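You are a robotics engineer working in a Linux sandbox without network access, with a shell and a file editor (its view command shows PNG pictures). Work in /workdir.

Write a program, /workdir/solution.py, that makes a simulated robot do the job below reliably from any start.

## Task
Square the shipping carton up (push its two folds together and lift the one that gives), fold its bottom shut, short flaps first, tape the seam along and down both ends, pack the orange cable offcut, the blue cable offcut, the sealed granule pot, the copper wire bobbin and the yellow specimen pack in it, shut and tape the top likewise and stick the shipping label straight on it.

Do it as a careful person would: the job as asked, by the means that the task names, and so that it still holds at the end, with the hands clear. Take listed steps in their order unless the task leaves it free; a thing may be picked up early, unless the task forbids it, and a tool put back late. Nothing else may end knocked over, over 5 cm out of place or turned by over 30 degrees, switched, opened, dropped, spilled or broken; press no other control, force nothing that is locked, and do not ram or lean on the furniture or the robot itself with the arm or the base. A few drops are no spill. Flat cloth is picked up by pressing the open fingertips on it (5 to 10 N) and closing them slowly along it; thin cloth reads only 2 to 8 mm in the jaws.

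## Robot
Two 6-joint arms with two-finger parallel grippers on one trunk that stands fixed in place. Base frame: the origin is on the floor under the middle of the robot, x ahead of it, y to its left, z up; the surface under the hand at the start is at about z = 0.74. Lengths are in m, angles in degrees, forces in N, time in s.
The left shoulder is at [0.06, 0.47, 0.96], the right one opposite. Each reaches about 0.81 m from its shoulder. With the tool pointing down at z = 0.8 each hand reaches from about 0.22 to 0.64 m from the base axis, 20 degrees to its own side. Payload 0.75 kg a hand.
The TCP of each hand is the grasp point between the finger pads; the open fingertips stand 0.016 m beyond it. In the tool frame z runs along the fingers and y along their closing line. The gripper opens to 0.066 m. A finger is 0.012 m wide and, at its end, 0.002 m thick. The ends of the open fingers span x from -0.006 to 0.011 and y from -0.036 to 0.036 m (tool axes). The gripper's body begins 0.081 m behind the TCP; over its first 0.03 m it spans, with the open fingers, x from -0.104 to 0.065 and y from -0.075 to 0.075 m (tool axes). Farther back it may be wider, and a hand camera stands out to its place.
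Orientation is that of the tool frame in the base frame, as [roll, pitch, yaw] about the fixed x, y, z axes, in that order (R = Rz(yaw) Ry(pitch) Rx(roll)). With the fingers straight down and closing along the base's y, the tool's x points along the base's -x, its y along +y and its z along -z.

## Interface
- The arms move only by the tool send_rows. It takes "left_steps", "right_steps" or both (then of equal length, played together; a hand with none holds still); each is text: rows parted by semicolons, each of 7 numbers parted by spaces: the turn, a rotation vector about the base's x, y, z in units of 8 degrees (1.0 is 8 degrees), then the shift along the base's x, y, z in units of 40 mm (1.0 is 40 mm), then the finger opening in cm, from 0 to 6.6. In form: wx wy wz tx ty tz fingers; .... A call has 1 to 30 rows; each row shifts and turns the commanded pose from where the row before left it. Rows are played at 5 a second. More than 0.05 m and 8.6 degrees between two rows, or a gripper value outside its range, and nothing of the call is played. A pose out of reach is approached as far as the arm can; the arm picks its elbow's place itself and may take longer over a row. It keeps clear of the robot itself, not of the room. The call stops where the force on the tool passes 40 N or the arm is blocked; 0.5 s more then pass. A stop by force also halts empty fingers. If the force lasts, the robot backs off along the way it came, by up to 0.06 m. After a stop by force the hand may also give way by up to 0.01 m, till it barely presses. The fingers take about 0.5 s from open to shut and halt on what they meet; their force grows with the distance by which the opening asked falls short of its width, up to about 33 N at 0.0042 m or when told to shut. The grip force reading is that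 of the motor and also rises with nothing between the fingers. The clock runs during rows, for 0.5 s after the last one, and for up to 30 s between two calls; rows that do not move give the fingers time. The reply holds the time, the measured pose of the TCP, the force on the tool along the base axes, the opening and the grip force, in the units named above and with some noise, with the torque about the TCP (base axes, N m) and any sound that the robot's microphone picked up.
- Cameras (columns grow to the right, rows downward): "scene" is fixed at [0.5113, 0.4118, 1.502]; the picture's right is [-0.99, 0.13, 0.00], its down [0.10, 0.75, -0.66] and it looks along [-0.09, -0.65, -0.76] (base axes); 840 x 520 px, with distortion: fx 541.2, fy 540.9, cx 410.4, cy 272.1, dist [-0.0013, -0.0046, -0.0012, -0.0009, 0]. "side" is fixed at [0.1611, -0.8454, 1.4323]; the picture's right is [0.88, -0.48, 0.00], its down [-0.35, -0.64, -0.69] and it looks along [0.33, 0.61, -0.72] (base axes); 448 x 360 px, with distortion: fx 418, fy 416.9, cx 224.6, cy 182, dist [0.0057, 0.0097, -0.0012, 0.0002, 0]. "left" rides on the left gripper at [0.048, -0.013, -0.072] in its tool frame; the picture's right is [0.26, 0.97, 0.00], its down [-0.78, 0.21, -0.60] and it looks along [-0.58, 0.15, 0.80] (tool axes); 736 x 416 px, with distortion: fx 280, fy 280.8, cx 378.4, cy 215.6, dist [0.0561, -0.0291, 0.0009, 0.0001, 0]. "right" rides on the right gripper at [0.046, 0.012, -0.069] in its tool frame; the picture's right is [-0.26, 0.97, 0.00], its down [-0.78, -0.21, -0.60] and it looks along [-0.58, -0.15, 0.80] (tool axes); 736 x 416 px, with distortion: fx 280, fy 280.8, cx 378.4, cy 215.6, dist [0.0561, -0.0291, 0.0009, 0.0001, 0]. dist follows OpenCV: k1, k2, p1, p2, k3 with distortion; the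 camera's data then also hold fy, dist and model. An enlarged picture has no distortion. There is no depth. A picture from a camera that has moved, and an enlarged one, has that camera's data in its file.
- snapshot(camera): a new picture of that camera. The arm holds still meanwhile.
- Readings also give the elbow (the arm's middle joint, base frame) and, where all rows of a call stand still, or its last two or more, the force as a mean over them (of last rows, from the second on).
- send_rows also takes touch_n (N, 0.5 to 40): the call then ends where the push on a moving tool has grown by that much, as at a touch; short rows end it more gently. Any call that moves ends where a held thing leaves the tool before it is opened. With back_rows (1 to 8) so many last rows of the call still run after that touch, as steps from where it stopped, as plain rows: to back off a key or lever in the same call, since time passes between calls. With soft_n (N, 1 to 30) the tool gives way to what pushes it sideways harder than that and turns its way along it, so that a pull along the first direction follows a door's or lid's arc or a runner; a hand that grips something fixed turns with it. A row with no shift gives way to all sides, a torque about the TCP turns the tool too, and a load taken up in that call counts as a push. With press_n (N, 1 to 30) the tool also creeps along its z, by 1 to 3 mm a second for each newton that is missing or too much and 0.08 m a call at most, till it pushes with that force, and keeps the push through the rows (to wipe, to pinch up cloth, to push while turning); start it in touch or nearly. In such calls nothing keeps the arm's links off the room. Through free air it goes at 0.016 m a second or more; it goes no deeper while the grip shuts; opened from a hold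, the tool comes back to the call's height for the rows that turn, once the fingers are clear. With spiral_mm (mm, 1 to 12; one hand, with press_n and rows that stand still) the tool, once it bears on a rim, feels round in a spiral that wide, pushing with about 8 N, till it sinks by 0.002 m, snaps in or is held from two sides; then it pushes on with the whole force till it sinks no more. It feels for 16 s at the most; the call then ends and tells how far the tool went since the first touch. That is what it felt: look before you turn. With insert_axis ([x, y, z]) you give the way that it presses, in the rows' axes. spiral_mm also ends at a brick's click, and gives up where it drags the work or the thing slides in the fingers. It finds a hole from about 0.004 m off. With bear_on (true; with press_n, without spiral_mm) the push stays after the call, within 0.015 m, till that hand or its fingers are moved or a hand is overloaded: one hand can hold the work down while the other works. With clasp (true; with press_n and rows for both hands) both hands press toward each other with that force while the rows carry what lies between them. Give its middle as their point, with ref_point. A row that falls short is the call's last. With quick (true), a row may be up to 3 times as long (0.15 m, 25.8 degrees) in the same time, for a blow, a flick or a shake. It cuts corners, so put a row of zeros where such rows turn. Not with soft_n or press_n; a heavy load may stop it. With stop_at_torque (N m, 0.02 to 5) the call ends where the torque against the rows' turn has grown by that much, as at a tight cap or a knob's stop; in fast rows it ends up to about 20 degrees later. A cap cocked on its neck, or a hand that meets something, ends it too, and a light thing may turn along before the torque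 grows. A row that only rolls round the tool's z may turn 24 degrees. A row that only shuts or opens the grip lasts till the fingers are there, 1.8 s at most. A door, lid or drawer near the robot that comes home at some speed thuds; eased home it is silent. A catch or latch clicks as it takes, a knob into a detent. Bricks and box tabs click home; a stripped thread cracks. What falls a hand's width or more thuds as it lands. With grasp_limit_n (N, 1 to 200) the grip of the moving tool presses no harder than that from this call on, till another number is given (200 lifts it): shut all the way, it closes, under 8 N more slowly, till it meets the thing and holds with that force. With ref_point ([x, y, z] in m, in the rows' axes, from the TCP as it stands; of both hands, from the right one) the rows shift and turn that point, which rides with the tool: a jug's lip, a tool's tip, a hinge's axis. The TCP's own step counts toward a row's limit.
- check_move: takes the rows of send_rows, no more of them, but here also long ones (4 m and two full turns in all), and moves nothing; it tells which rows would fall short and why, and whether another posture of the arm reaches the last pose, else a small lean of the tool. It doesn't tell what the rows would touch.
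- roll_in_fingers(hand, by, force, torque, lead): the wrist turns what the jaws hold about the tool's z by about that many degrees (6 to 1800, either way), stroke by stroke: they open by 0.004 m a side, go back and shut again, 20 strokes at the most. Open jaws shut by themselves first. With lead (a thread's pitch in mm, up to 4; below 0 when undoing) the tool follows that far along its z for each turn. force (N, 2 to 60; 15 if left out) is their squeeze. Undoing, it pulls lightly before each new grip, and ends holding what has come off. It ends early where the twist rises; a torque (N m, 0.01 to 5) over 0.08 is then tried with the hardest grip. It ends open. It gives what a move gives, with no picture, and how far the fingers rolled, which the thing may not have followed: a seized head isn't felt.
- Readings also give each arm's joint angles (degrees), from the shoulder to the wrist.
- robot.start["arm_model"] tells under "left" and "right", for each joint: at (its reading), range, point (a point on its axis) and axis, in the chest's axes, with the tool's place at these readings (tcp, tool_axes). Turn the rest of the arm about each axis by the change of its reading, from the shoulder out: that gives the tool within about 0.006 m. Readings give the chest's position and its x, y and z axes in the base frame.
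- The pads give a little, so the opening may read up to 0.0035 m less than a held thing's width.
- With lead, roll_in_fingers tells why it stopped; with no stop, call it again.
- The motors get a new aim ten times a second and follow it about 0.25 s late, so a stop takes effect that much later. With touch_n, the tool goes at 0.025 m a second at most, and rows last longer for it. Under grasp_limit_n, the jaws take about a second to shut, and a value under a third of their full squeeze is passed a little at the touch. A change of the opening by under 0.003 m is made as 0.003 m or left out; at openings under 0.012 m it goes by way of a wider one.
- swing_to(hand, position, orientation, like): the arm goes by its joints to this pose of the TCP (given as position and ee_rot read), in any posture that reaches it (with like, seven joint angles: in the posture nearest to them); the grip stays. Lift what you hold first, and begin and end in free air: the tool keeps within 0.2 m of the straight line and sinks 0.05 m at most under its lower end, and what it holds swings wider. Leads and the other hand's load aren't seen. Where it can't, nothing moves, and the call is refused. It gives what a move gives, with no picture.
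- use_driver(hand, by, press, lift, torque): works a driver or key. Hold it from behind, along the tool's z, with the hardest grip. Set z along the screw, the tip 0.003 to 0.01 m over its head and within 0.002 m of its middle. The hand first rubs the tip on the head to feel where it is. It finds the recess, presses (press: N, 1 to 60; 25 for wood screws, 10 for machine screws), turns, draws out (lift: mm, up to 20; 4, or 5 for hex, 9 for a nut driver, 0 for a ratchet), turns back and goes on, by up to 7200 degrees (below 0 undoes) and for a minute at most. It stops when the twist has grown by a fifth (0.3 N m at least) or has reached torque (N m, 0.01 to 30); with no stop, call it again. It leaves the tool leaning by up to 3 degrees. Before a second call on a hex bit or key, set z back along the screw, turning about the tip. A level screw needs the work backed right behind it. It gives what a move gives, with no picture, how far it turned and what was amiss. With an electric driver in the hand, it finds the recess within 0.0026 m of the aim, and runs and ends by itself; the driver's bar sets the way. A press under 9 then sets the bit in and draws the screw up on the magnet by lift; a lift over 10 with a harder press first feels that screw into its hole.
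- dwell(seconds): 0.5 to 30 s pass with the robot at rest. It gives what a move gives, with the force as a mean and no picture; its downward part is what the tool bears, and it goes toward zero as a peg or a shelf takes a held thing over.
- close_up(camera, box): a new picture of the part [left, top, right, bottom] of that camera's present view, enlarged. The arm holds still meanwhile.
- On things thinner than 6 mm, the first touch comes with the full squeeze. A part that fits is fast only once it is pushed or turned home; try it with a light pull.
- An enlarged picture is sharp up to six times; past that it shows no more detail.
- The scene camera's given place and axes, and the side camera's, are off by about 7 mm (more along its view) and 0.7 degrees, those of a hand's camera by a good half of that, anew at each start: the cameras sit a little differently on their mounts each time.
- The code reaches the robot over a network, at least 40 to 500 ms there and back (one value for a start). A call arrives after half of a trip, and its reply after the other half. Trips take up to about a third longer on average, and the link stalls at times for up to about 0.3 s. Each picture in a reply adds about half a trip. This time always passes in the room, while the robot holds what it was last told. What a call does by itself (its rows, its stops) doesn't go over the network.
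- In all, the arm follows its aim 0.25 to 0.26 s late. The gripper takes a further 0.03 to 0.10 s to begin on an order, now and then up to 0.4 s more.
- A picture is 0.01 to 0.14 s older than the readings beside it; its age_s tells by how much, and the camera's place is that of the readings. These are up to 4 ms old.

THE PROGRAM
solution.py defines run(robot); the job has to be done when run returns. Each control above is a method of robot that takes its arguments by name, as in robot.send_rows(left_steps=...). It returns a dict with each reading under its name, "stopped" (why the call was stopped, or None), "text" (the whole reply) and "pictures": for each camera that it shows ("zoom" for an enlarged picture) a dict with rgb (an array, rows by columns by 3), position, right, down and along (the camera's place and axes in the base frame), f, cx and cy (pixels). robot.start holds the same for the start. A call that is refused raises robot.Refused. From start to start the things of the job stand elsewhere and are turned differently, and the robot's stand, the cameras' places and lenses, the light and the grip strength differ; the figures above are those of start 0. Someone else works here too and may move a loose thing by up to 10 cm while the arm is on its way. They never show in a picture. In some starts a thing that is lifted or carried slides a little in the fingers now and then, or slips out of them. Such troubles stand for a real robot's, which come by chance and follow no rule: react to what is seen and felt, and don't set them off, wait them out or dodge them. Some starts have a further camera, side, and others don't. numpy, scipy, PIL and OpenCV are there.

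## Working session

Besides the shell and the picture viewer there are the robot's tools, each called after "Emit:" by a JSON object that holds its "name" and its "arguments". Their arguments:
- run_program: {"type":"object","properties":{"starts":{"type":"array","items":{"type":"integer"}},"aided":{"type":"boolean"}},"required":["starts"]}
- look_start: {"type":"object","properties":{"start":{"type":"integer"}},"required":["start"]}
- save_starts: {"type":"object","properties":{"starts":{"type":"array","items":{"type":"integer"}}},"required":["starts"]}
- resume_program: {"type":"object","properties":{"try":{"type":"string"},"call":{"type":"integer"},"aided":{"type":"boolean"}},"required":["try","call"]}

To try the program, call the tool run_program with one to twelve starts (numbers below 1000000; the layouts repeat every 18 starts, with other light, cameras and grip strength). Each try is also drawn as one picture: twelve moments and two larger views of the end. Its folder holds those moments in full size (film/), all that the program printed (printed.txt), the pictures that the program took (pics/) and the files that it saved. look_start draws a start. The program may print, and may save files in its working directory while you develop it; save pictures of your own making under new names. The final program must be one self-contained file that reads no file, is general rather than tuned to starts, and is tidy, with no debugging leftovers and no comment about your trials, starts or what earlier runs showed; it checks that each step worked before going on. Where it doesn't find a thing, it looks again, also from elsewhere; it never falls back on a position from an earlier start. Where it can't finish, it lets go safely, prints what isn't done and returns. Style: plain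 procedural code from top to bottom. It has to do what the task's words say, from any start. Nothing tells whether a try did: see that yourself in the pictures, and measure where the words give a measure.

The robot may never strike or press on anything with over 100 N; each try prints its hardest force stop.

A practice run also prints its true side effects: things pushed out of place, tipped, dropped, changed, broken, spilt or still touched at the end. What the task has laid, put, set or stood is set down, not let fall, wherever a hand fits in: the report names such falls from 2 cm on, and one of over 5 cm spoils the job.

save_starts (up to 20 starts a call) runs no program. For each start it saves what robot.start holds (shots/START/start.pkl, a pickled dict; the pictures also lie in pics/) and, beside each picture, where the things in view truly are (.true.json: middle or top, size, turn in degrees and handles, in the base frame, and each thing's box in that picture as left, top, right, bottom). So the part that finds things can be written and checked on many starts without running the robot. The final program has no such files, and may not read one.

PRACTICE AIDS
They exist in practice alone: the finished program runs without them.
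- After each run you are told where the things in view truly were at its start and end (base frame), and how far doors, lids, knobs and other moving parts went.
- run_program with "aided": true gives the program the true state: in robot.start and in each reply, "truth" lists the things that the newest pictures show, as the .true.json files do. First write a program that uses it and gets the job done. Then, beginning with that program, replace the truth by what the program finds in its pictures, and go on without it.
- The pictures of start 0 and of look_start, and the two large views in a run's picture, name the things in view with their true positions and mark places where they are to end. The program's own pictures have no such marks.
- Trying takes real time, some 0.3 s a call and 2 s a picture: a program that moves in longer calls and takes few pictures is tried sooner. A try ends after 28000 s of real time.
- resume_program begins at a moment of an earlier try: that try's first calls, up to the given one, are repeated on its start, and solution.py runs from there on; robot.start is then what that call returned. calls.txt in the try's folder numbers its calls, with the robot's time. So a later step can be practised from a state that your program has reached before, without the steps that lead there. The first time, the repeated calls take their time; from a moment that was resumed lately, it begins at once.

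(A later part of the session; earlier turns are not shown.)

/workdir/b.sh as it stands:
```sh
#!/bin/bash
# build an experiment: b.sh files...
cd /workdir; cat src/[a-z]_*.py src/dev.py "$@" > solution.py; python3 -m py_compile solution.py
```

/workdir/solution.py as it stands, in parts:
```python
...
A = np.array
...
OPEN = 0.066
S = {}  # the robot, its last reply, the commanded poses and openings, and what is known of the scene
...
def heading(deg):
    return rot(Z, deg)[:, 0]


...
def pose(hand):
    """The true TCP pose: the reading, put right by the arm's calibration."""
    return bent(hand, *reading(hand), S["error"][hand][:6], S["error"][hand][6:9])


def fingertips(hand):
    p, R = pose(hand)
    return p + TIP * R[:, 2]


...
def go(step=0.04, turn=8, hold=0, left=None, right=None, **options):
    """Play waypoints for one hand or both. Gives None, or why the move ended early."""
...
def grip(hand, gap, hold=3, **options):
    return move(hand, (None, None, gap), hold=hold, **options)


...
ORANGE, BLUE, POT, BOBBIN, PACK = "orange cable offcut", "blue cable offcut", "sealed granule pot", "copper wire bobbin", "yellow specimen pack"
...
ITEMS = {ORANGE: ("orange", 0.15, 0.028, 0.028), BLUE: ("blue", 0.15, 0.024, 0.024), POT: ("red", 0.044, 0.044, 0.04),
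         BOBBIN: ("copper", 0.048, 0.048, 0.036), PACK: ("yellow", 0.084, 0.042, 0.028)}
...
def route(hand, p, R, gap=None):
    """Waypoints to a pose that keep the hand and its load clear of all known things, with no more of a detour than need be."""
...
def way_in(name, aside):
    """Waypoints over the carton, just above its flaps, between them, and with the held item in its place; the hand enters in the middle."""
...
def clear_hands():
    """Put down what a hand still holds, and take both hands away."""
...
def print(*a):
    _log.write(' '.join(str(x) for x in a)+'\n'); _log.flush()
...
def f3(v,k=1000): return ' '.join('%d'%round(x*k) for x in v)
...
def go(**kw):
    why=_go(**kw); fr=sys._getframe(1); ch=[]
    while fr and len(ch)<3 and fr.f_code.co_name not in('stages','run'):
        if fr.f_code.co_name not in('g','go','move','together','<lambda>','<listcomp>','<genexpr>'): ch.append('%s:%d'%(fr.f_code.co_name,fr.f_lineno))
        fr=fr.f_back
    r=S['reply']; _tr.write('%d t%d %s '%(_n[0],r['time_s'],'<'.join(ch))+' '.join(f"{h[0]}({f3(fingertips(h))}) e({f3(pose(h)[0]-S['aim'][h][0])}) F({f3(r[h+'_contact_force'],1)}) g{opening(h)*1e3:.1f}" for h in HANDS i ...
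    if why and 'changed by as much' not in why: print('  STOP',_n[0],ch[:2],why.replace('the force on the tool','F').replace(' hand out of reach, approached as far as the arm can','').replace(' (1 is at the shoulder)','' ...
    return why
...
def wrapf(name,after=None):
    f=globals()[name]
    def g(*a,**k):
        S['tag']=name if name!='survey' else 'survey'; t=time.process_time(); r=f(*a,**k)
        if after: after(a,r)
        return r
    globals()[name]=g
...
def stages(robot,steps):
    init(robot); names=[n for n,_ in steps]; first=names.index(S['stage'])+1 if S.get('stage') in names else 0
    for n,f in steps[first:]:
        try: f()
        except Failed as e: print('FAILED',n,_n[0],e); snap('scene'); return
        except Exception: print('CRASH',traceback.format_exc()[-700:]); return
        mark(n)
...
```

```bash
cd /workdir; cat > dev/s8.py <<'EOF'
import json
def _layout(robot):
    mine={t['name']:A(t['centre']) for t in robot.start.get('truth',[])}
    for k in (4,6,9):
        ts={t['name']:A(t['centre']) for f in glob.glob('/workdir/shots/%d/pics/*.true.json'%k) for t in (lambda j:j if isinstance(j,list) else j['things'])(json.load(open(f)))}
        com=[n for n in mine if n in ts and n in ITEMS]
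        if com and max(np.abs(mine[n]-ts[n]).max() for n in com)<0.003: return k
FAULT={}
_take2=take; _hold_on=hold_on; _put_in2=put_in
def take(hand,name,R):
    global hold_on
    f=FAULT.get(name)
    if hand=='right' and f and f[0]=='slide' and S['stance']=='upright':
        d=heading(S['at'][name][2])*f[1]
        hold_on=lambda n,pl,Q:(lambda p,Q:(p+d,Q))(*_hold_on(n,pl,Q))
        try: r=_take2(hand,name,R)
        finally: hold_on=_hold_on
        if r:
            k=d@pose(hand)[1]; S['held']=S['held']+k; S['load'][hand]=S['load'][hand]+k; del FAULT[name]; print('  FORCED slide',name)
        return r
    return _take2(hand,name,R)
def put_in(name):
    f=FAULT.get(name)
    if f and f[0]=='drop':
        del FAULT[name]; way=route('right',*way_in(name,0)[0]); go(right=way[:max(1,int(len(way)*f[1]))]); grip('right',OPEN); grip('right',0); print('  FORCED drop',name,f3(fingertips('right')))
    return _put_in2(name)
wrapf('fell_in',lambda a,r:print('  FELL IN',_n[0],a[0],r)); wrapf('make_room',lambda a,r:print('  ROOM',_n[0],a,r))
def run(robot):
    S['stance']=None
    k=_layout(robot); print('layout',k)
    FAULT.update({4:{ORANGE:('slide',0.035),POT:('drop',1)},6:{BLUE:('drop',0.3),PACK:('slide',0.02)},9:{ORANGE:('drop',1),BOBBIN:('drop',0.2)}}.get(k,{}))
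    stages(robot,STEPS); clear_hands()
EOF
./b.sh dev/s8.py; python - <<'EOF'
import json,pickle
j=json.load(open('/workdir/shots/4/pics/000_scene.true.json')); print(type(j), (j if isinstance(j,list) else list(j.items()))[:1])
import os; os.chdir('/tmp')
exec(open('/workdir/solution.py').read())
class R: pass
import builtins
for k in (4,5,6,9):
    r=R(); j=json.load(open('/workdir/shots/%d/pics/000_scene.true.json'%k)); r.start={'truth':j if isinstance(j,list) else j['things']}; builtins.print(k,_layout(r))
EOF
```

```text
<class 'dict'> [('time_s', 0.0)]
Traceback (most recent call last):
  File "<stdin>", line 8, in <module>
  File "<string>", line 2108, in _layout
KeyError: 'centre'
```

```bash
cd /workdir; python - <<'EOF'
import json,pickle
j=json.load(open('/workdir/shots/4/pics/000_scene.true.json')); print(list(j.keys())); 
for t in j['things'][:30]: print({k:v for k,v in t.items() if k in('name','centre','middle','top')}, list(t.keys()) if 'pot' in t['name'] else '')
EOF
```

```text
['time_s', 'things']
{'name': 'shipping carton', 'centre': [0.389, -0.189, 0.742]} 
{'name': 'orange cable offcut', 'centre': [0.416, 0.021, 0.754]} 
{'name': 'shipping carton inside', 'top': [0.347, -0.205, 0.828]} 
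{'name': 'blue cable offcut', 'centre': [0.347, 0.099, 0.752]} 
{'name': 'sealed granule pot', 'centre': [0.447, 0.284, 0.76]} ['name', 'centre', 'size', 'yaw', 'tilt', 'foot_top_z', 'box']
{'name': 'copper wire bobbin', 'centre': [0.384, 0.203, 0.758]} 
{'name': 'yellow specimen pack', 'centre': [0.263, 0.245, 0.754]} 
{'name': 'shipping label', 'centre': [0.552, 0.039, 0.815]} 
{'name': 'shipping carton left wall', 'centre': [0.376, -0.156, 0.749]} 
{'name': 'shipping carton left bottom flap', 'centre': [0.292, -0.188, 0.749]} 
{'name': 'shipping carton front bottom flap', 'centre': [0.301, -0.223, 0.742]} 
{'name': 'shipping carton left top flap', 'centre': [0.46, -0.124, 0.749]} 
{'name': 'shipping carton front top flap', 'centre': [0.477, -0.155, 0.742]} 
{'name': 'shipping carton back wall', 'centre': [0.45, -0.347, 0.752]} 
{'name': 'shipping carton back bottom flap', 'centre': [0.362, -0.381, 0.752]} 
{'name': 'label feeder', 'centre': [0.578, 0.041, 0.777]} 
```

```bash
cd /workdir; sed -i "s/for t in robot.start.get('truth',\[\])}/for t in robot.start.get('truth',[]) if t['name'] in ITEMS}/; s/(json.load(open(f)))}/(json.load(open(f))) if t['name'] in ITEMS}/" dev/s8.py; ./b.sh dev/s8.py; python - <<'EOF'
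import json,pickle
import os; os.chdir('/tmp')
exec(open('/workdir/solution.py').read())
class R: pass
import builtins
for k in (4,5,6,9):
    r=R(); j=json.load(open('/workdir/shots/%d/pics/000_scene.true.json'%k)); r.start={'truth':j if isinstance(j,list) else j['things']}; builtins.print(k,_layout(r))
EOF
python -m pyflakes /tmp/m.py 2>&1 | head
```

```text
4 4
5 None
6 6
9 9
python3.13: No module named pyflakes
```

Emit:
{"name": "run_program", "arguments": {"starts": [221,230,193,238,240,243,234,235,236,237,241,242], "aided": true}}

```text
start 221: the program crashed; ended at 0 s after 0 calls; force stops 0; side effects: none; picture: runs/123_start221/film.png
truly, at the start (base frame, m): shipping carton middle [0.432, -0.089, 0.742], turned -94.0 degrees; orange cable offcut middle [0.364, 0.096, 0.754], turned -3.0 degrees; shipping carton inside top [0.388, -0.086, 0.828], turned -94.0 degrees; blue cable offcut middle [0.255, 0.135, 0.752], turned -87.0 degrees; sealed granule pot middle [0.334, 0.379, 0.76], turned -25.0 degrees; copper wire bobbin middle [0.379, 0.257, 0.758], turned -136.0 degrees; yellow specimen pack middle [0.446, 0.182, 0.754], turned 84.0 degrees; shipping label middle [0.559, 0.157, 0.815], turned -98.0 degrees; shipping carton left bottom flap middle [0.345, -0.048, 0.749], turned to 0.0 degrees (shut 90.0, open 0.0); shipping carton front bottom flap middle [0.339, -0.082, 0.742], turned to 0.0 degrees (shut 90.0, open 0.0); label feeder middle [0.585, 0.154, 0.777], turned -98.0 degrees; shipping carton left wall middle [0.435, -0.054, 0.749], turned to 2.0 degrees (shut 90.0, open 0.0); shipping carton back bottom flap middle [0.326, -0.252, 0.752], turned to 0.0 degrees (shut 90.0, open 0.0); shipping carton back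 wall middle [0.42, -0.259, 0.752], turned to 178.0 degrees (shut 90.0, open 0.0); shipping carton right bottom flap middle [0.327, -0.287, 0.745], turned to -0.0 degrees (shut 90.0, open 0.0); shipping carton left top flap middle [0.525, -0.061, 0.749], turned to 0.0 degrees (shut 90.0, open 0.0)
truly, at the end (base frame, m): shipping carton middle [0.432, -0.089, 0.742], turned -94.0 degrees; orange cable offcut middle [0.364, 0.096, 0.754], turned -3.0 degrees; shipping carton inside top [0.388, -0.086, 0.828], turned -94.0 degrees; blue cable offcut middle [0.255, 0.135, 0.752], turned -87.0 degrees; sealed granule pot middle [0.334, 0.379, 0.76], turned -25.0 degrees; copper wire bobbin middle [0.379, 0.257, 0.758], turned -136.0 degrees; yellow specimen pack middle [0.446, 0.182, 0.754], turned 84.0 degrees; shipping label middle [0.559, 0.157, 0.815], turned -98.0 degrees; shipping carton left bottom flap middle [0.345, -0.048, 0.749], turned to 0.0 degrees (shut 90.0, open 0.0); shipping carton front bottom flap middle [0.339, -0.082, 0.742], turned to 0.0 degrees (shut 90.0, open 0.0); label feeder middle [0.585, 0.154, 0.777], turned -98.0 degrees; shipping carton left wall middle [0.435, -0.054, 0.749], turned to 2.0 degrees (shut 90.0, open 0.0); shipping carton back bottom flap middle [0.326, -0.252, 0.752], turned to 0.0 degrees (shut 90.0, open 0.0); shipping carton back wall middle [0.42, -0.259, 0.752], turned to 178.0 degrees (shut 90.0, open 0.0); shipping carton right bottom flap middle [0.327, -0.287, 0.745], turned to -0.0 degrees (shut 90.0, open 0.0); shipping carton left top flap middle [0.525, -0.061, 0.749], turned to 0.0 degrees (shut 90.0, open 0.0)
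truly, parts that move: shipping carton left bottom flap turns from 90 (shut) to 0 (open) degrees: 0 at the start, 0 to 0 on the way, 0 at the end; shipping carton front bottom flap turns from 90 (shut) to 0 (open) degrees: 0 at the start, 0 to 0 on the way, 0 at the end; shipping carton left wall turns from 90 (shut) to 0 (open) degrees: 2 at the start, 2 to 2 on the way, 2 at the end; shipping carton back bottom flap turns from 90 (shut) to 0 (open) degrees: 0 at the start, 0 to 0 on the way, 0 at the end; shipping carton back wall turns from 90 (shut) to 0 (open) degrees: 178 at the start, 178 to 178 on the way, 178 at the end; shipping carton right bottom flap turns from 90 (shut) to 0 (open) degrees: -0 at the start, -0 to -0 on the way, -0 at the end; shipping carton left top flap turns from 90 (shut) to 0 (open) degrees: 0 at the start, 0 to 0 on the way, 0 at the end
Traceback (most recent call last):
  File "solution.py", line 2137, in run
    stages(robot,STEPS); clear_hands()
                 ^^^^^
NameError: name 'STEPS' is not defined. Did you mean: 'ITEMS'?

start 230: the program crashed; ended at 0 s after 0 calls; force stops 0; side effects: none; picture: runs/123_start230/film.png
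truly, at the start (base frame, m): shipping carton middle [0.44, -0.215, 0.742], turned -90.0 degrees; orange cable offcut middle [0.375, -0.04, 0.754], turned 0.0 degrees; shipping carton inside top [0.395, -0.215, 0.828], turned -90.0 degrees; blue cable offcut middle [0.375, 0.02, 0.752], turned 0.0 degrees; sealed granule pot middle [0.378, 0.122, 0.76], turned 159.0 degrees; copper wire bobbin middle [0.504, 0.208, 0.758], turned 161.0 degrees; yellow specimen pack middle [0.51, 0.115, 0.754], turned -90.0 degrees; shipping label middle [0.56, 0.0, 0.815], turned -90.0 degrees; shipping carton left bottom flap middle [0.35, -0.18, 0.749], turned to 0.0 degrees (shut 90.0, open 0.0); shipping carton front bottom flap middle [0.346, -0.215, 0.742], turned to 0.0 degrees (shut 90.0, open 0.0); shipping carton left wall middle [0.44, -0.18, 0.749], turned to 2.0 degrees (shut 90.0, open 0.0); shipping carton left top flap middle [0.53, -0.18, 0.749], turned to 0.0 degrees (shut 90.0, open 0.0); shipping carton back bottom flap middle [0.346, -0.385, 0.752], turned to 0.0 degrees (shut 90.0, open 0.0); shipping carton front top flap middle [0.534, -0.215, 0.742], turned to 0.0 degrees (shut 90.0, open 0.0); shipping carton back wall middle [0.44, -0.385, 0.752], turned to 178.0 degrees (shut 90.0, open 0.0); shipping carton right bottom flap middle [0.35, -0.42, 0.745], turned to -0.0 degrees (shut 90.0, open 0.0)
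truly, at the end (base frame, m): shipping carton middle [0.44, -0.215, 0.742], turned -90.0 degrees; orange cable offcut middle [0.375, -0.04, 0.754], turned 0.0 degrees; shipping carton inside top [0.395, -0.215, 0.828], turned -90.0 degrees; blue cable offcut middle [0.375, 0.02, 0.752], turned 0.0 degrees; sealed granule pot middle [0.378, 0.122, 0.76], turned 159.0 degrees; copper wire bobbin middle [0.504, 0.208, 0.758], turned 161.0 degrees; yellow specimen pack middle [0.51, 0.115, 0.754], turned -90.0 degrees; shipping label middle [0.56, 0.0, 0.815], turned -90.0 degrees; shipping carton left bottom flap middle [0.35, -0.18, 0.749], turned to 0.0 degrees (shut 90.0, open 0.0); shipping carton front bottom flap middle [0.346, -0.215, 0.742], turned to 0.0 degrees (shut 90.0, open 0.0); shipping carton left wall middle [0.44, -0.18, 0.749], turned to 2.0 degrees (shut 90.0, open 0.0); shipping carton left top flap middle [0.53, -0.18, 0.749], turned to 0.0 degrees (shut 90.0, open 0.0); shipping carton back bottom flap middle [0.346, -0.385, 0.752], turned to 0.0 degrees (shut 90.0, open 0.0); shipping carton front top flap middle [0.534, -0.215, 0.742], turned to 0.0 degrees (shut 90.0, open 0.0); shipping carton back wall middle [0.44, -0.385, 0.752], turned to 178.0 degrees (shut 90.0, open 0.0); shipping carton right bottom flap middle [0.35, -0.42, 0.745], turned to -0.0 degrees (shut 90.0, open 0.0)
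truly, parts that move: shipping carton left bottom flap turns from 90 (shut) to 0 (open) degrees: 0 at the start, 0 to 0 on the way, 0 at the end; shipping carton front bottom flap turns from 90 (shut) to 0 (open) degrees: 0 at the start, 0 to 0 on the way, 0 at the end; shipping carton left wall turns from 90 (shut) to 0 (open) degrees: 2 at the start, 2 to 2 on the way, 2 at the end; shipping carton left top flap turns from 90 (shut) to 0 (open) degrees: 0 at the start, 0 to 0 on the way, 0 at the end; shipping carton back bottom flap turns from 90 (shut) to 0 (open) degrees: 0 at the start, 0 to 0 on the way, 0 at the end; shipping carton front top flap turns from 90 (shut) to 0 (open) degrees: 0 at the start, 0 to 0 on the way, 0 at the end; shipping carton back wall turns from 90 (shut) to 0 (open) degrees: 178 at the start, 178 to 178 on the way, 178 at the end; shipping carton right bottom flap turns from 90 (shut) to 0 (open) degrees: -0 at the start, -0 to -0 on the way, -0 at the end
Traceback (most recent call last):
  File "solution.py", line 2137, in run
    stages(robot,STEPS); clear_hands()
                 ^^^^^
NameError: name 'STEPS' is not defined. Did you mean: 'ITEMS'?

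start 193: the program crashed; ended at 0 s after 0 calls; force stops 0; side effects: none; picture: runs/123_start193/film.png
truly, at the start (base frame, m): shipping carton middle [0.252, -0.233, 0.742], turned -84.0 degrees; orange cable offcut middle [0.283, -0.049, 0.754], turned 163.0 degrees; shipping carton inside top [0.208, -0.237, 0.828], turned -84.0 degrees; blue cable offcut middle [0.274, 0.023, 0.752], turned -3.0 degrees; sealed granule pot middle [0.345, 0.084, 0.76], turned -93.0 degrees; copper wire bobbin middle [0.372, 0.156, 0.758], turned 124.0 degrees; yellow specimen pack middle [0.521, 0.168, 0.754], turned 126.0 degrees; shipping label middle [0.481, 0.005, 0.815], turned -105.0 degrees; label feeder middle [0.506, -0.001, 0.777], turned -105.0 degrees; shipping carton back top flap middle [0.362, -0.393, 0.752], turned to 0.0 degrees (shut 90.0, open 0.0); shipping carton front top flap middle [0.346, -0.224, 0.742], turned to 0.0 degrees (shut 90.0, open 0.0); shipping carton left top flap middle [0.338, -0.189, 0.749], turned to 0.0 degrees (shut 90.0, open 0.0); shipping carton back wall middle [0.269, -0.402, 0.752], turned to 178.0 degrees (shut 90.0, open 0.0); shipping carton left wall middle [0.249, -0.198, 0.749], turned to 2.0 degrees (shut 90.0, open 0.0); shipping carton right top flap middle [0.362, -0.428, 0.745], turned to -0.0 degrees (shut 90.0, open 0.0); shipping carton back bottom flap middle [0.175, -0.411, 0.752], turned to 0.0 degrees (shut 90.0, open 0.0)
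truly, at the end (base frame, m): shipping carton middle [0.252, -0.233, 0.742], turned -84.0 degrees; orange cable offcut middle [0.283, -0.049, 0.754], turned 163.0 degrees; shipping carton inside top [0.208, -0.237, 0.828], turned -84.0 degrees; blue cable offcut middle [0.274, 0.023, 0.752], turned -3.0 degrees; sealed granule pot middle [0.345, 0.084, 0.76], turned -93.0 degrees; copper wire bobbin middle [0.372, 0.156, 0.758], turned 124.0 degrees; yellow specimen pack middle [0.521, 0.168, 0.754], turned 126.0 degrees; shipping label middle [0.481, 0.005, 0.815], turned -105.0 degrees; label feeder middle [0.506, -0.001, 0.777], turned -105.0 degrees; shipping carton back top flap middle [0.362, -0.393, 0.752], turned to 0.0 degrees (shut 90.0, open 0.0); shipping carton front top flap middle [0.346, -0.224, 0.742], turned to 0.0 degrees (shut 90.0, open 0.0); shipping carton left top flap middle [0.338, -0.189, 0.749], turned to 0.0 degrees (shut 90.0, open 0.0); shipping carton back wall middle [0.269, -0.402, 0.752], turned to 178.0 degrees (shut 90.0, open 0.0); shipping carton left wall middle [0.249, -0.198, 0.749], turned to 2.0 degrees (shut 90.0, open 0.0); shipping carton right top flap middle [0.362, -0.428, 0.745], turned to -0.0 degrees (shut 90.0, open 0.0); shipping carton back bottom flap middle [0.175, -0.411, 0.752], turned to 0.0 degrees (shut 90.0, open 0.0)
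truly, parts that move: shipping carton back top flap turns from 90 (shut) to 0 (open) degrees: 0 at the start, 0 to 0 on the way, 0 at the end; shipping carton front top flap turns from 90 (shut) to 0 (open) degrees: 0 at the start, 0 to 0 on the way, 0 at the end; shipping carton left top flap turns from 90 (shut) to 0 (open) degrees: 0 at the start, 0 to 0 on the way, 0 at the end; shipping carton back wall turns from 90 (shut) to 0 (open) degrees: 178 at the start, 178 to 178 on the way, 178 at the end; shipping carton left wall turns from 90 (shut) to 0 (open) degrees: 2 at the start, 2 to 2 on the way, 2 at the end; shipping carton right top flap turns from 90 (shut) to 0 (open) degrees: -0 at the start, -0 to -0 on the way, -0 at the end; shipping carton back bottom flap turns from 90 (shut) to 0 (open) degrees: 0 at the start, 0 to 0 on the way, 0 at the end
Traceback (most recent call last):
  File "solution.py", line 2137, in run
    stages(robot,STEPS); clear_hands()
                 ^^^^^
NameError: name 'STEPS' is not defined. Did you mean: 'ITEMS'?

start 238: the program crashed; ended at 0 s after 0 calls; force stops 0; side effects: none; picture: runs/123_start238/film.png
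truly, at the start (base frame, m): shipping carton middle [0.389, -0.189, 0.742], turned -69.0 degrees; orange cable offcut middle [0.416, 0.021, 0.754], turned 178.0 degrees; shipping carton inside top [0.347, -0.205, 0.828], turned -69.0 degrees; blue cable offcut middle [0.347, 0.099, 0.752], turned -3.0 degrees; sealed granule pot middle [0.447, 0.284, 0.76], turned -5.0 degrees; copper wire bobbin middle [0.384, 0.203, 0.758], turned -173.0 degrees; yellow specimen pack middle [0.263, 0.245, 0.754], turned 167.0 degrees; shipping label middle [0.552, 0.039, 0.815], turned -86.0 degrees; shipping carton left wall middle [0.376, -0.156, 0.749], turned to 2.0 degrees (shut 90.0, open 0.0); shipping carton back wall middle [0.45, -0.347, 0.752], turned to 178.0 degrees (shut 90.0, open 0.0); shipping carton front top flap middle [0.477, -0.155, 0.742], turned to 0.0 degrees (shut 90.0, open 0.0); shipping carton left top flap middle [0.46, -0.124, 0.749], turned to 0.0 degrees (shut 90.0, open 0.0); shipping carton back top flap middle [0.538, -0.314, 0.752], turned to 0.0 degrees (shut 90.0, open 0.0); shipping carton front bottom flap middle [0.301, -0.223, 0.742], turned to 0.0 degrees (shut 90.0, open 0.0); shipping carton left bottom flap middle [0.292, -0.188, 0.749], turned to 0.0 degrees (shut 90.0, open 0.0); shipping carton right wall middle [0.463, -0.38, 0.745], turned to 2.0 degrees (shut 90.0, open 0.0)
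truly, at the end (base frame, m): shipping carton middle [0.389, -0.189, 0.742], turned -69.0 degrees; orange cable offcut middle [0.416, 0.021, 0.754], turned 178.0 degrees; shipping carton inside top [0.347, -0.205, 0.828], turned -69.0 degrees; blue cable offcut middle [0.347, 0.099, 0.752], turned -3.0 degrees; sealed granule pot middle [0.447, 0.284, 0.76], turned -5.0 degrees; copper wire bobbin middle [0.384, 0.203, 0.758], turned -173.0 degrees; yellow specimen pack middle [0.263, 0.245, 0.754], turned 167.0 degrees; shipping label middle [0.552, 0.039, 0.815], turned -86.0 degrees; shipping carton left wall middle [0.376, -0.156, 0.749], turned to 2.0 degrees (shut 90.0, open 0.0); shipping carton back wall middle [0.45, -0.347, 0.752], turned to 178.0 degrees (shut 90.0, open 0.0); shipping carton front top flap middle [0.477, -0.155, 0.742], turned to 0.0 degrees (shut 90.0, open 0.0); shipping carton left top flap middle [0.46, -0.124, 0.749], turned to 0.0 degrees (shut 90.0, open 0.0); shipping carton back top flap middle [0.538, -0.314, 0.752], turned to 0.0 degrees (shut 90.0, open 0.0); shipping carton front bottom flap middle [0.301, -0.223, 0.742], turned to 0.0 degrees (shut 90.0, open 0.0); shipping carton left bottom flap middle [0.292, -0.188, 0.749], turned to 0.0 degrees (shut 90.0, open 0.0); shipping carton right wall middle [0.463, -0.38, 0.745], turned to 2.0 degrees (shut 90.0, open 0.0)
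truly, parts that move: shipping carton left wall turns from 90 (shut) to 0 (open) degrees: 2 at the start, 2 to 2 on the way, 2 at the end; shipping carton back wall turns from 90 (shut) to 0 (open) degrees: 178 at the start, 178 to 178 on the way, 178 at the end; shipping carton front top flap turns from 90 (shut) to 0 (open) degrees: 0 at the start, 0 to 0 on the way, 0 at the end; shipping carton left top flap turns from 90 (shut) to 0 (open) degrees: 0 at the start, 0 to 0 on the way, 0 at the end; shipping carton back top flap turns from 90 (shut) to 0 (open) degrees: 0 at the start, 0 to 0 on the way, 0 at the end; shipping carton front bottom flap turns from 90 (shut) to 0 (open) degrees: 0 at the start, 0 to 0 on the way, 0 at the end; shipping carton left bottom flap turns from 90 (shut) to 0 (open) degrees: 0 at the start, 0 to 0 on the way, 0 at the end; shipping carton right wall turns from 90 (shut) to 0 (open) degrees: 2 at the start, 2 to 2 on the way, 2 at the end
Traceback (most recent call last):
  File "solution.py", line 2137, in run
    stages(robot,STEPS); clear_hands()
                 ^^^^^
NameError: name 'STEPS' is not defined. Did you mean: 'ITEMS'?

start 240: the program crashed; ended at 0 s after 0 calls; force stops 0; side effects: none; picture: runs/123_start240/film.png
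truly, at the start (base frame, m): shipping carton middle [0.44, -0.115, 0.742], turned -90.0 degrees; orange cable offcut middle [0.373, 0.044, 0.754], turned 6.0 degrees; shipping carton inside top [0.395, -0.115, 0.828], turned -90.0 degrees; blue cable offcut middle [0.484, 0.292, 0.752], turned 167.0 degrees; sealed granule pot middle [0.31, 0.147, 0.76], turned -115.0 degrees; copper wire bobbin middle [0.416, 0.216, 0.758], turned 125.0 degrees; yellow specimen pack middle [0.455, 0.121, 0.754], turned -104.0 degrees; shipping label middle [0.56, 0.1, 0.815], turned -90.0 degrees; shipping carton front bottom flap middle [0.346, -0.115, 0.742], turned to 0.0 degrees (shut 90.0, open 0.0); shipping carton left bottom flap middle [0.35, -0.08, 0.749], turned to 0.0 degrees (shut 90.0, open 0.0); shipping carton left wall middle [0.44, -0.08, 0.749], turned to 2.0 degrees (shut 90.0, open 0.0); shipping carton back bottom flap middle [0.346, -0.285, 0.752], turned to 0.0 degrees (shut 90.0, open 0.0); shipping carton back wall middle [0.44, -0.285, 0.752], turned to 178.0 degrees (shut 90.0, open 0.0); shipping carton right bottom flap middle [0.35, -0.32, 0.745], turned to -0.0 degrees (shut 90.0, open 0.0); shipping carton right wall middle [0.44, -0.32, 0.745], turned to 2.0 degrees (shut 90.0, open 0.0); shipping carton front top flap middle [0.534, -0.115, 0.742], turned to 0.0 degrees (shut 90.0, open 0.0)
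truly, at the end (base frame, m): shipping carton middle [0.44, -0.115, 0.742], turned -90.0 degrees; orange cable offcut middle [0.373, 0.044, 0.754], turned 6.0 degrees; shipping carton inside top [0.395, -0.115, 0.828], turned -90.0 degrees; blue cable offcut middle [0.484, 0.292, 0.752], turned 167.0 degrees; sealed granule pot middle [0.31, 0.147, 0.76], turned -115.0 degrees; copper wire bobbin middle [0.416, 0.216, 0.758], turned 125.0 degrees; yellow specimen pack middle [0.455, 0.121, 0.754], turned -104.0 degrees; shipping label middle [0.56, 0.1, 0.815], turned -90.0 degrees; shipping carton front bottom flap middle [0.346, -0.115, 0.742], turned to 0.0 degrees (shut 90.0, open 0.0); shipping carton left bottom flap middle [0.35, -0.08, 0.749], turned to 0.0 degrees (shut 90.0, open 0.0); shipping carton left wall middle [0.44, -0.08, 0.749], turned to 2.0 degrees (shut 90.0, open 0.0); shipping carton back bottom flap middle [0.346, -0.285, 0.752], turned to 0.0 degrees (shut 90.0, open 0.0); shipping carton back wall middle [0.44, -0.285, 0.752], turned to 178.0 degrees (shut 90.0, open 0.0); shipping carton right bottom flap middle [0.35, -0.32, 0.745], turned to -0.0 degrees (shut 90.0, open 0.0); shipping carton right wall middle [0.44, -0.32, 0.745], turned to 2.0 degrees (shut 90.0, open 0.0); shipping carton front top flap middle [0.534, -0.115, 0.742], turned to 0.0 degrees (shut 90.0, open 0.0)
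truly, parts that move: shipping carton front bottom flap turns from 90 (shut) to 0 (open) degrees: 0 at the start, 0 to 0 on the way, 0 at the end; shipping carton left bottom flap turns from 90 (shut) to 0 (open) degrees: 0 at the start, 0 to 0 on the way, 0 at the end; shipping carton left wall turns from 90 (shut) to 0 (open) degrees: 2 at the start, 2 to 2 on the way, 2 at the end; shipping carton back bottom flap turns from 90 (shut) to 0 (open) degrees: 0 at the start, 0 to 0 on the way, 0 at the end; shipping carton back wall turns from 90 (shut) to 0 (open) degrees: 178 at the start, 178 to 178 on the way, 178 at the end; shipping carton right bottom flap turns from 90 (shut) to 0 (open) degrees: -0 at the start, -0 to -0 on the way, -0 at the end; shipping carton right wall turns from 90 (shut) to 0 (open) degrees: 2 at the start, 2 to 2 on the way, 2 at the end; shipping carton front top flap turns from 90 (shut) to 0 (open) degrees: 0 at the start, 0 to 0 on the way, 0 at the end
Traceback (most recent call last):
  File "solution.py", line 2137, in run
    stages(robot,STEPS); clear_hands()
                 ^^^^^
NameError: name 'STEPS' is not defined. Did you mean: 'ITEMS'?

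start 243: the program crashed; ended at 0 s after 0 calls; force stops 0; side effects: none; picture: runs/123_start243/film.png
truly, at the start (base frame, m): shipping carton middle [0.42, -0.266, 0.742], turned -82.0 degrees; orange cable offcut middle [0.316, -0.094, 0.754], turned 11.0 degrees; shipping carton inside top [0.376, -0.272, 0.828], turned -82.0 degrees; blue cable offcut middle [0.381, 0.009, 0.752], turned -168.0 degrees; sealed granule pot middle [0.254, 0.07, 0.76], turned 144.0 degrees; copper wire bobbin middle [0.339, 0.16, 0.758], turned -112.0 degrees; yellow specimen pack middle [0.46, 0.145, 0.754], turned -30.0 degrees; shipping label middle [0.531, -0.001, 0.815], turned -116.0 degrees; shipping carton back bottom flap middle [0.35, -0.447, 0.752], turned to 0.0 degrees (shut 90.0, open 0.0); shipping carton back wall middle [0.443, -0.435, 0.752], turned to 178.0 degrees (shut 90.0, open 0.0); shipping carton front bottom flap middle [0.327, -0.279, 0.742], turned to 0.0 degrees (shut 90.0, open 0.0); shipping carton left bottom flap middle [0.326, -0.243, 0.749], turned to 0.0 degrees (shut 90.0, open 0.0); shipping carton left wall middle [0.416, -0.231, 0.749], turned to 2.0 degrees (shut 90.0, open 0.0); shipping carton right bottom flap middle [0.358, -0.481, 0.745], turned to -0.0 degrees (shut 90.0, open 0.0); shipping carton right wall middle [0.447, -0.47, 0.745], turned to 2.0 degrees (shut 90.0, open 0.0); shipping carton back top flap middle [0.536, -0.422, 0.752], turned to 0.0 degrees (shut 90.0, open 0.0)
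truly, at the end (base frame, m): shipping carton middle [0.42, -0.266, 0.742], turned -82.0 degrees; orange cable offcut middle [0.316, -0.094, 0.754], turned 11.0 degrees; shipping carton inside top [0.376, -0.272, 0.828], turned -82.0 degrees; blue cable offcut middle [0.381, 0.009, 0.752], turned -168.0 degrees; sealed granule pot middle [0.254, 0.07, 0.76], turned 144.0 degrees; copper wire bobbin middle [0.339, 0.16, 0.758], turned -112.0 degrees; yellow specimen pack middle [0.46, 0.145, 0.754], turned -30.0 degrees; shipping label middle [0.531, -0.001, 0.815], turned -116.0 degrees; shipping carton back bottom flap middle [0.35, -0.447, 0.752], turned to 0.0 degrees (shut 90.0, open 0.0); shipping carton back wall middle [0.443, -0.435, 0.752], turned to 178.0 degrees (shut 90.0, open 0.0); shipping carton front bottom flap middle [0.327, -0.279, 0.742], turned to 0.0 degrees (shut 90.0, open 0.0); shipping carton left bottom flap middle [0.326, -0.243, 0.749], turned to 0.0 degrees (shut 90.0, open 0.0); shipping carton left wall middle [0.416, -0.231, 0.749], turned to 2.0 degrees (shut 90.0, open 0.0); shipping carton right bottom flap middle [0.358, -0.481, 0.745], turned to -0.0 degrees (shut 90.0, open 0.0); shipping carton right wall middle [0.447, -0.47, 0.745], turned to 2.0 degrees (shut 90.0, open 0.0); shipping carton back top flap middle [0.536, -0.422, 0.752], turned to 0.0 degrees (shut 90.0, open 0.0)
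truly, parts that move: shipping carton back bottom flap turns from 90 (shut) to 0 (open) degrees: 0 at the start, 0 to 0 on the way, 0 at the end; shipping carton back wall turns from 90 (shut) to 0 (open) degrees: 178 at the start, 178 to 178 on the way, 178 at the end; shipping carton front bottom flap turns from 90 (shut) to 0 (open) degrees: 0 at the start, 0 to 0 on the way, 0 at the end; shipping carton left bottom flap turns from 90 (shut) to 0 (open) degrees: 0 at the start, 0 to 0 on the way, 0 at the end; shipping carton left wall turns from 90 (shut) to 0 (open) degrees: 2 at the start, 2 to 2 on the way, 2 at the end; shipping carton right bottom flap turns from 90 (shut) to 0 (open) degrees: -0 at the start, -0 to -0 on the way, -0 at the end; shipping carton right wall turns from 90 (shut) to 0 (open) degrees: 2 at the start, 2 to 2 on the way, 2 at the end; shipping carton back top flap turns from 90 (shut) to 0 (open) degrees: 0 at the start, 0 to 0 on the way, 0 at the end
Traceback (most recent call last):
  File "solution.py", line 2137, in run
    stages(robot,STEPS); clear_hands()
                 ^^^^^
NameError: name 'STEPS' is not defined. Did you mean: 'ITEMS'?

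start 234: the program crashed; ended at 0 s after 0 calls; force stops 0; side effects: none; picture: runs/123_start234/film.png
truly, at the start (base frame, m): shipping carton middle [0.481, -0.288, 0.742], turned -113.0 degrees; orange cable offcut middle [0.377, -0.091, 0.754], turned 2.0 degrees; shipping carton inside top [0.44, -0.271, 0.828], turned -113.0 degrees; blue cable offcut middle [0.392, -0.041, 0.752], turned 3.0 degrees; sealed granule pot middle [0.384, 0.129, 0.76], turned 117.0 degrees; copper wire bobbin middle [0.349, 0.033, 0.758], turned -153.0 degrees; yellow specimen pack middle [0.56, 0.094, 0.754], turned -129.0 degrees; shipping label middle [0.56, -0.05, 0.815], turned -90.0 degrees; shipping carton back bottom flap middle [0.329, -0.409, 0.752], turned to 0.0 degrees (shut 90.0, open 0.0); shipping carton back wall middle [0.415, -0.445, 0.752], turned to 178.0 degrees (shut 90.0, open 0.0); shipping carton front bottom flap middle [0.395, -0.252, 0.742], turned to 0.0 degrees (shut 90.0, open 0.0); shipping carton right bottom flap middle [0.319, -0.442, 0.745], turned to -0.0 degrees (shut 90.0, open 0.0); shipping carton right wall middle [0.402, -0.477, 0.745], turned to 2.0 degrees (shut 90.0, open 0.0); shipping carton left bottom flap middle [0.412, -0.221, 0.749], turned to 0.0 degrees (shut 90.0, open 0.0); shipping carton left wall middle [0.495, -0.256, 0.749], turned to 2.0 degrees (shut 90.0, open 0.0); shipping carton back top flap middle [0.502, -0.481, 0.752], turned to 0.0 degrees (shut 90.0, open 0.0)
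truly, at the end (base frame, m): shipping carton middle [0.481, -0.288, 0.742], turned -113.0 degrees; orange cable offcut middle [0.377, -0.091, 0.754], turned 2.0 degrees; shipping carton inside top [0.44, -0.271, 0.828], turned -113.0 degrees; blue cable offcut middle [0.392, -0.041, 0.752], turned 3.0 degrees; sealed granule pot middle [0.384, 0.129, 0.76], turned 117.0 degrees; copper wire bobbin middle [0.349, 0.033, 0.758], turned -153.0 degrees; yellow specimen pack middle [0.56, 0.094, 0.754], turned -129.0 degrees; shipping label middle [0.56, -0.05, 0.815], turned -90.0 degrees; shipping carton back bottom flap middle [0.329, -0.409, 0.752], turned to 0.0 degrees (shut 90.0, open 0.0); shipping carton back wall middle [0.415, -0.445, 0.752], turned to 178.0 degrees (shut 90.0, open 0.0); shipping carton front bottom flap middle [0.395, -0.252, 0.742], turned to 0.0 degrees (shut 90.0, open 0.0); shipping carton right bottom flap middle [0.319, -0.442, 0.745], turned to -0.0 degrees (shut 90.0, open 0.0); shipping carton right wall middle [0.402, -0.477, 0.745], turned to 2.0 degrees (shut 90.0, open 0.0); shipping carton left bottom flap middle [0.412, -0.221, 0.749], turned to 0.0 degrees (shut 90.0, open 0.0); shipping carton left wall middle [0.495, -0.256, 0.749], turned to 2.0 degrees (shut 90.0, open 0.0); shipping carton back top flap middle [0.502, -0.481, 0.752], turned to 0.0 degrees (shut 90.0, open 0.0)
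truly, parts that move: shipping carton back bottom flap turns from 90 (shut) to 0 (open) degrees: 0 at the start, 0 to 0 on the way, 0 at the end; shipping carton back wall turns from 90 (shut) to 0 (open) degrees: 178 at the start, 178 to 178 on the way, 178 at the end; shipping carton front bottom flap turns from 90 (shut) to 0 (open) degrees: 0 at the start, 0 to 0 on the way, 0 at the end; shipping carton right bottom flap turns from 90 (shut) to 0 (open) degrees: -0 at the start, -0 to -0 on the way, -0 at the end; shipping carton right wall turns from 90 (shut) to 0 (open) degrees: 2 at the start, 2 to 2 on the way, 2 at the end; shipping carton left bottom flap turns from 90 (shut) to 0 (open) degrees: 0 at the start, 0 to 0 on the way, 0 at the end; shipping carton left wall turns from 90 (shut) to 0 (open) degrees: 2 at the start, 2 to 2 on the way, 2 at the end; shipping carton back top flap turns from 90 (shut) to 0 (open) degrees: 0 at the start, 0 to 0 on the way, 0 at the end
Traceback (most recent call last):
  File "solution.py", line 2137, in run
    stages(robot,STEPS); clear_hands()
                 ^^^^^
NameError: name 'STEPS' is not defined. Did you mean: 'ITEMS'?

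start 235: the program crashed; ended at 0 s after 0 calls; force stops 0; side effects: none; picture: runs/123_start235/film.png
truly, at the start (base frame, m): shipping carton middle [0.389, -0.181, 0.742], turned -105.0 degrees; orange cable offcut middle [0.298, 0.011, 0.754], turned 7.0 degrees; shipping carton inside top [0.346, -0.169, 0.828], turned -105.0 degrees; blue cable offcut middle [0.325, 0.07, 0.752], turned 0.0 degrees; sealed granule pot middle [0.375, 0.131, 0.76], turned -124.0 degrees; copper wire bobbin middle [0.285, 0.27, 0.758], turned 134.0 degrees; yellow specimen pack middle [0.433, 0.266, 0.754], turned -154.0 degrees; shipping label middle [0.55, 0.076, 0.815], turned -113.0 degrees; shipping carton left wall middle [0.398, -0.147, 0.749], turned to 2.0 degrees (shut 90.0, open 0.0); shipping carton left bottom flap middle [0.312, -0.123, 0.749], turned to 0.0 degrees (shut 90.0, open 0.0); shipping carton front bottom flap middle [0.298, -0.156, 0.742], turned to 0.0 degrees (shut 90.0, open 0.0); shipping carton left top flap middle [0.485, -0.171, 0.749], turned to 0.0 degrees (shut 90.0, open 0.0); shipping carton front top flap middle [0.479, -0.206, 0.742], turned to 0.0 degrees (shut 90.0, open 0.0); shipping carton back wall middle [0.344, -0.345, 0.752], turned to 178.0 degrees (shut 90.0, open 0.0); shipping carton back bottom flap middle [0.253, -0.32, 0.752], turned to 0.0 degrees (shut 90.0, open 0.0); shipping carton back top flap middle [0.434, -0.37, 0.752], turned to 0.0 degrees (shut 90.0, open 0.0)
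truly, at the end (base frame, m): shipping carton middle [0.389, -0.181, 0.742], turned -105.0 degrees; orange cable offcut middle [0.298, 0.011, 0.754], turned 7.0 degrees; shipping carton inside top [0.346, -0.169, 0.828], turned -105.0 degrees; blue cable offcut middle [0.325, 0.07, 0.752], turned 0.0 degrees; sealed granule pot middle [0.375, 0.131, 0.76], turned -124.0 degrees; copper wire bobbin middle [0.285, 0.27, 0.758], turned 134.0 degrees; yellow specimen pack middle [0.433, 0.266, 0.754], turned -154.0 degrees; shipping label middle [0.55, 0.076, 0.815], turned -113.0 degrees; shipping carton left wall middle [0.398, -0.147, 0.749], turned to 2.0 degrees (shut 90.0, open 0.0); shipping carton left bottom flap middle [0.312, -0.123, 0.749], turned to 0.0 degrees (shut 90.0, open 0.0); shipping carton front bottom flap middle [0.298, -0.156, 0.742], turned to 0.0 degrees (shut 90.0, open 0.0); shipping carton left top flap middle [0.485, -0.171, 0.749], turned to 0.0 degrees (shut 90.0, open 0.0); shipping carton front top flap middle [0.479, -0.206, 0.742], turned to 0.0 degrees (shut 90.0, open 0.0); shipping carton back wall middle [0.344, -0.345, 0.752], turned to 178.0 degrees (shut 90.0, open 0.0); shipping carton back bottom flap middle [0.253, -0.32, 0.752], turned to 0.0 degrees (shut 90.0, open 0.0); shipping carton back top flap middle [0.434, -0.37, 0.752], turned to 0.0 degrees (shut 90.0, open 0.0)
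truly, parts that move: shipping carton left wall turns from 90 (shut) to 0 (open) degrees: 2 at the start, 2 to 2 on the way, 2 at the end; shipping carton left bottom flap turns from 90 (shut) to 0 (open) degrees: 0 at the start, 0 to 0 on the way, 0 at the end; shipping carton front bottom flap turns from 90 (shut) to 0 (open) degrees: 0 at the start, 0 to 0 on the way, 0 at the end; shipping carton left top flap turns from 90 (shut) to 0 (open) degrees: 0 at the start, 0 to 0 on the way, 0 at the end; shipping carton front top flap turns from 90 (shut) to 0 (open) degrees: 0 at the start, 0 to 0 on the way, 0 at the end; shipping carton back wall turns from 90 (shut) to 0 (open) degrees: 178 at the start, 178 to 178 on the way, 178 at the end; shipping carton back bottom flap turns from 90 (shut) to 0 (open) degrees: 0 at the start, 0 to 0 on the way, 0 at the end; shipping carton back top flap turns from 90 (shut) to 0 (open) degrees: 0 at the start, 0 to 0 on the way, 0 at the end
Traceback (most recent call last):
  File "solution.py", line 2137, in run
    stages(robot,STEPS); clear_hands()
                 ^^^^^
NameError: name 'STEPS' is not defined. Did you mean: 'ITEMS'?

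start 236: the program crashed; ended at 0 s after 0 calls; force stops 0; side effects: none; picture: runs/123_start236/film.png
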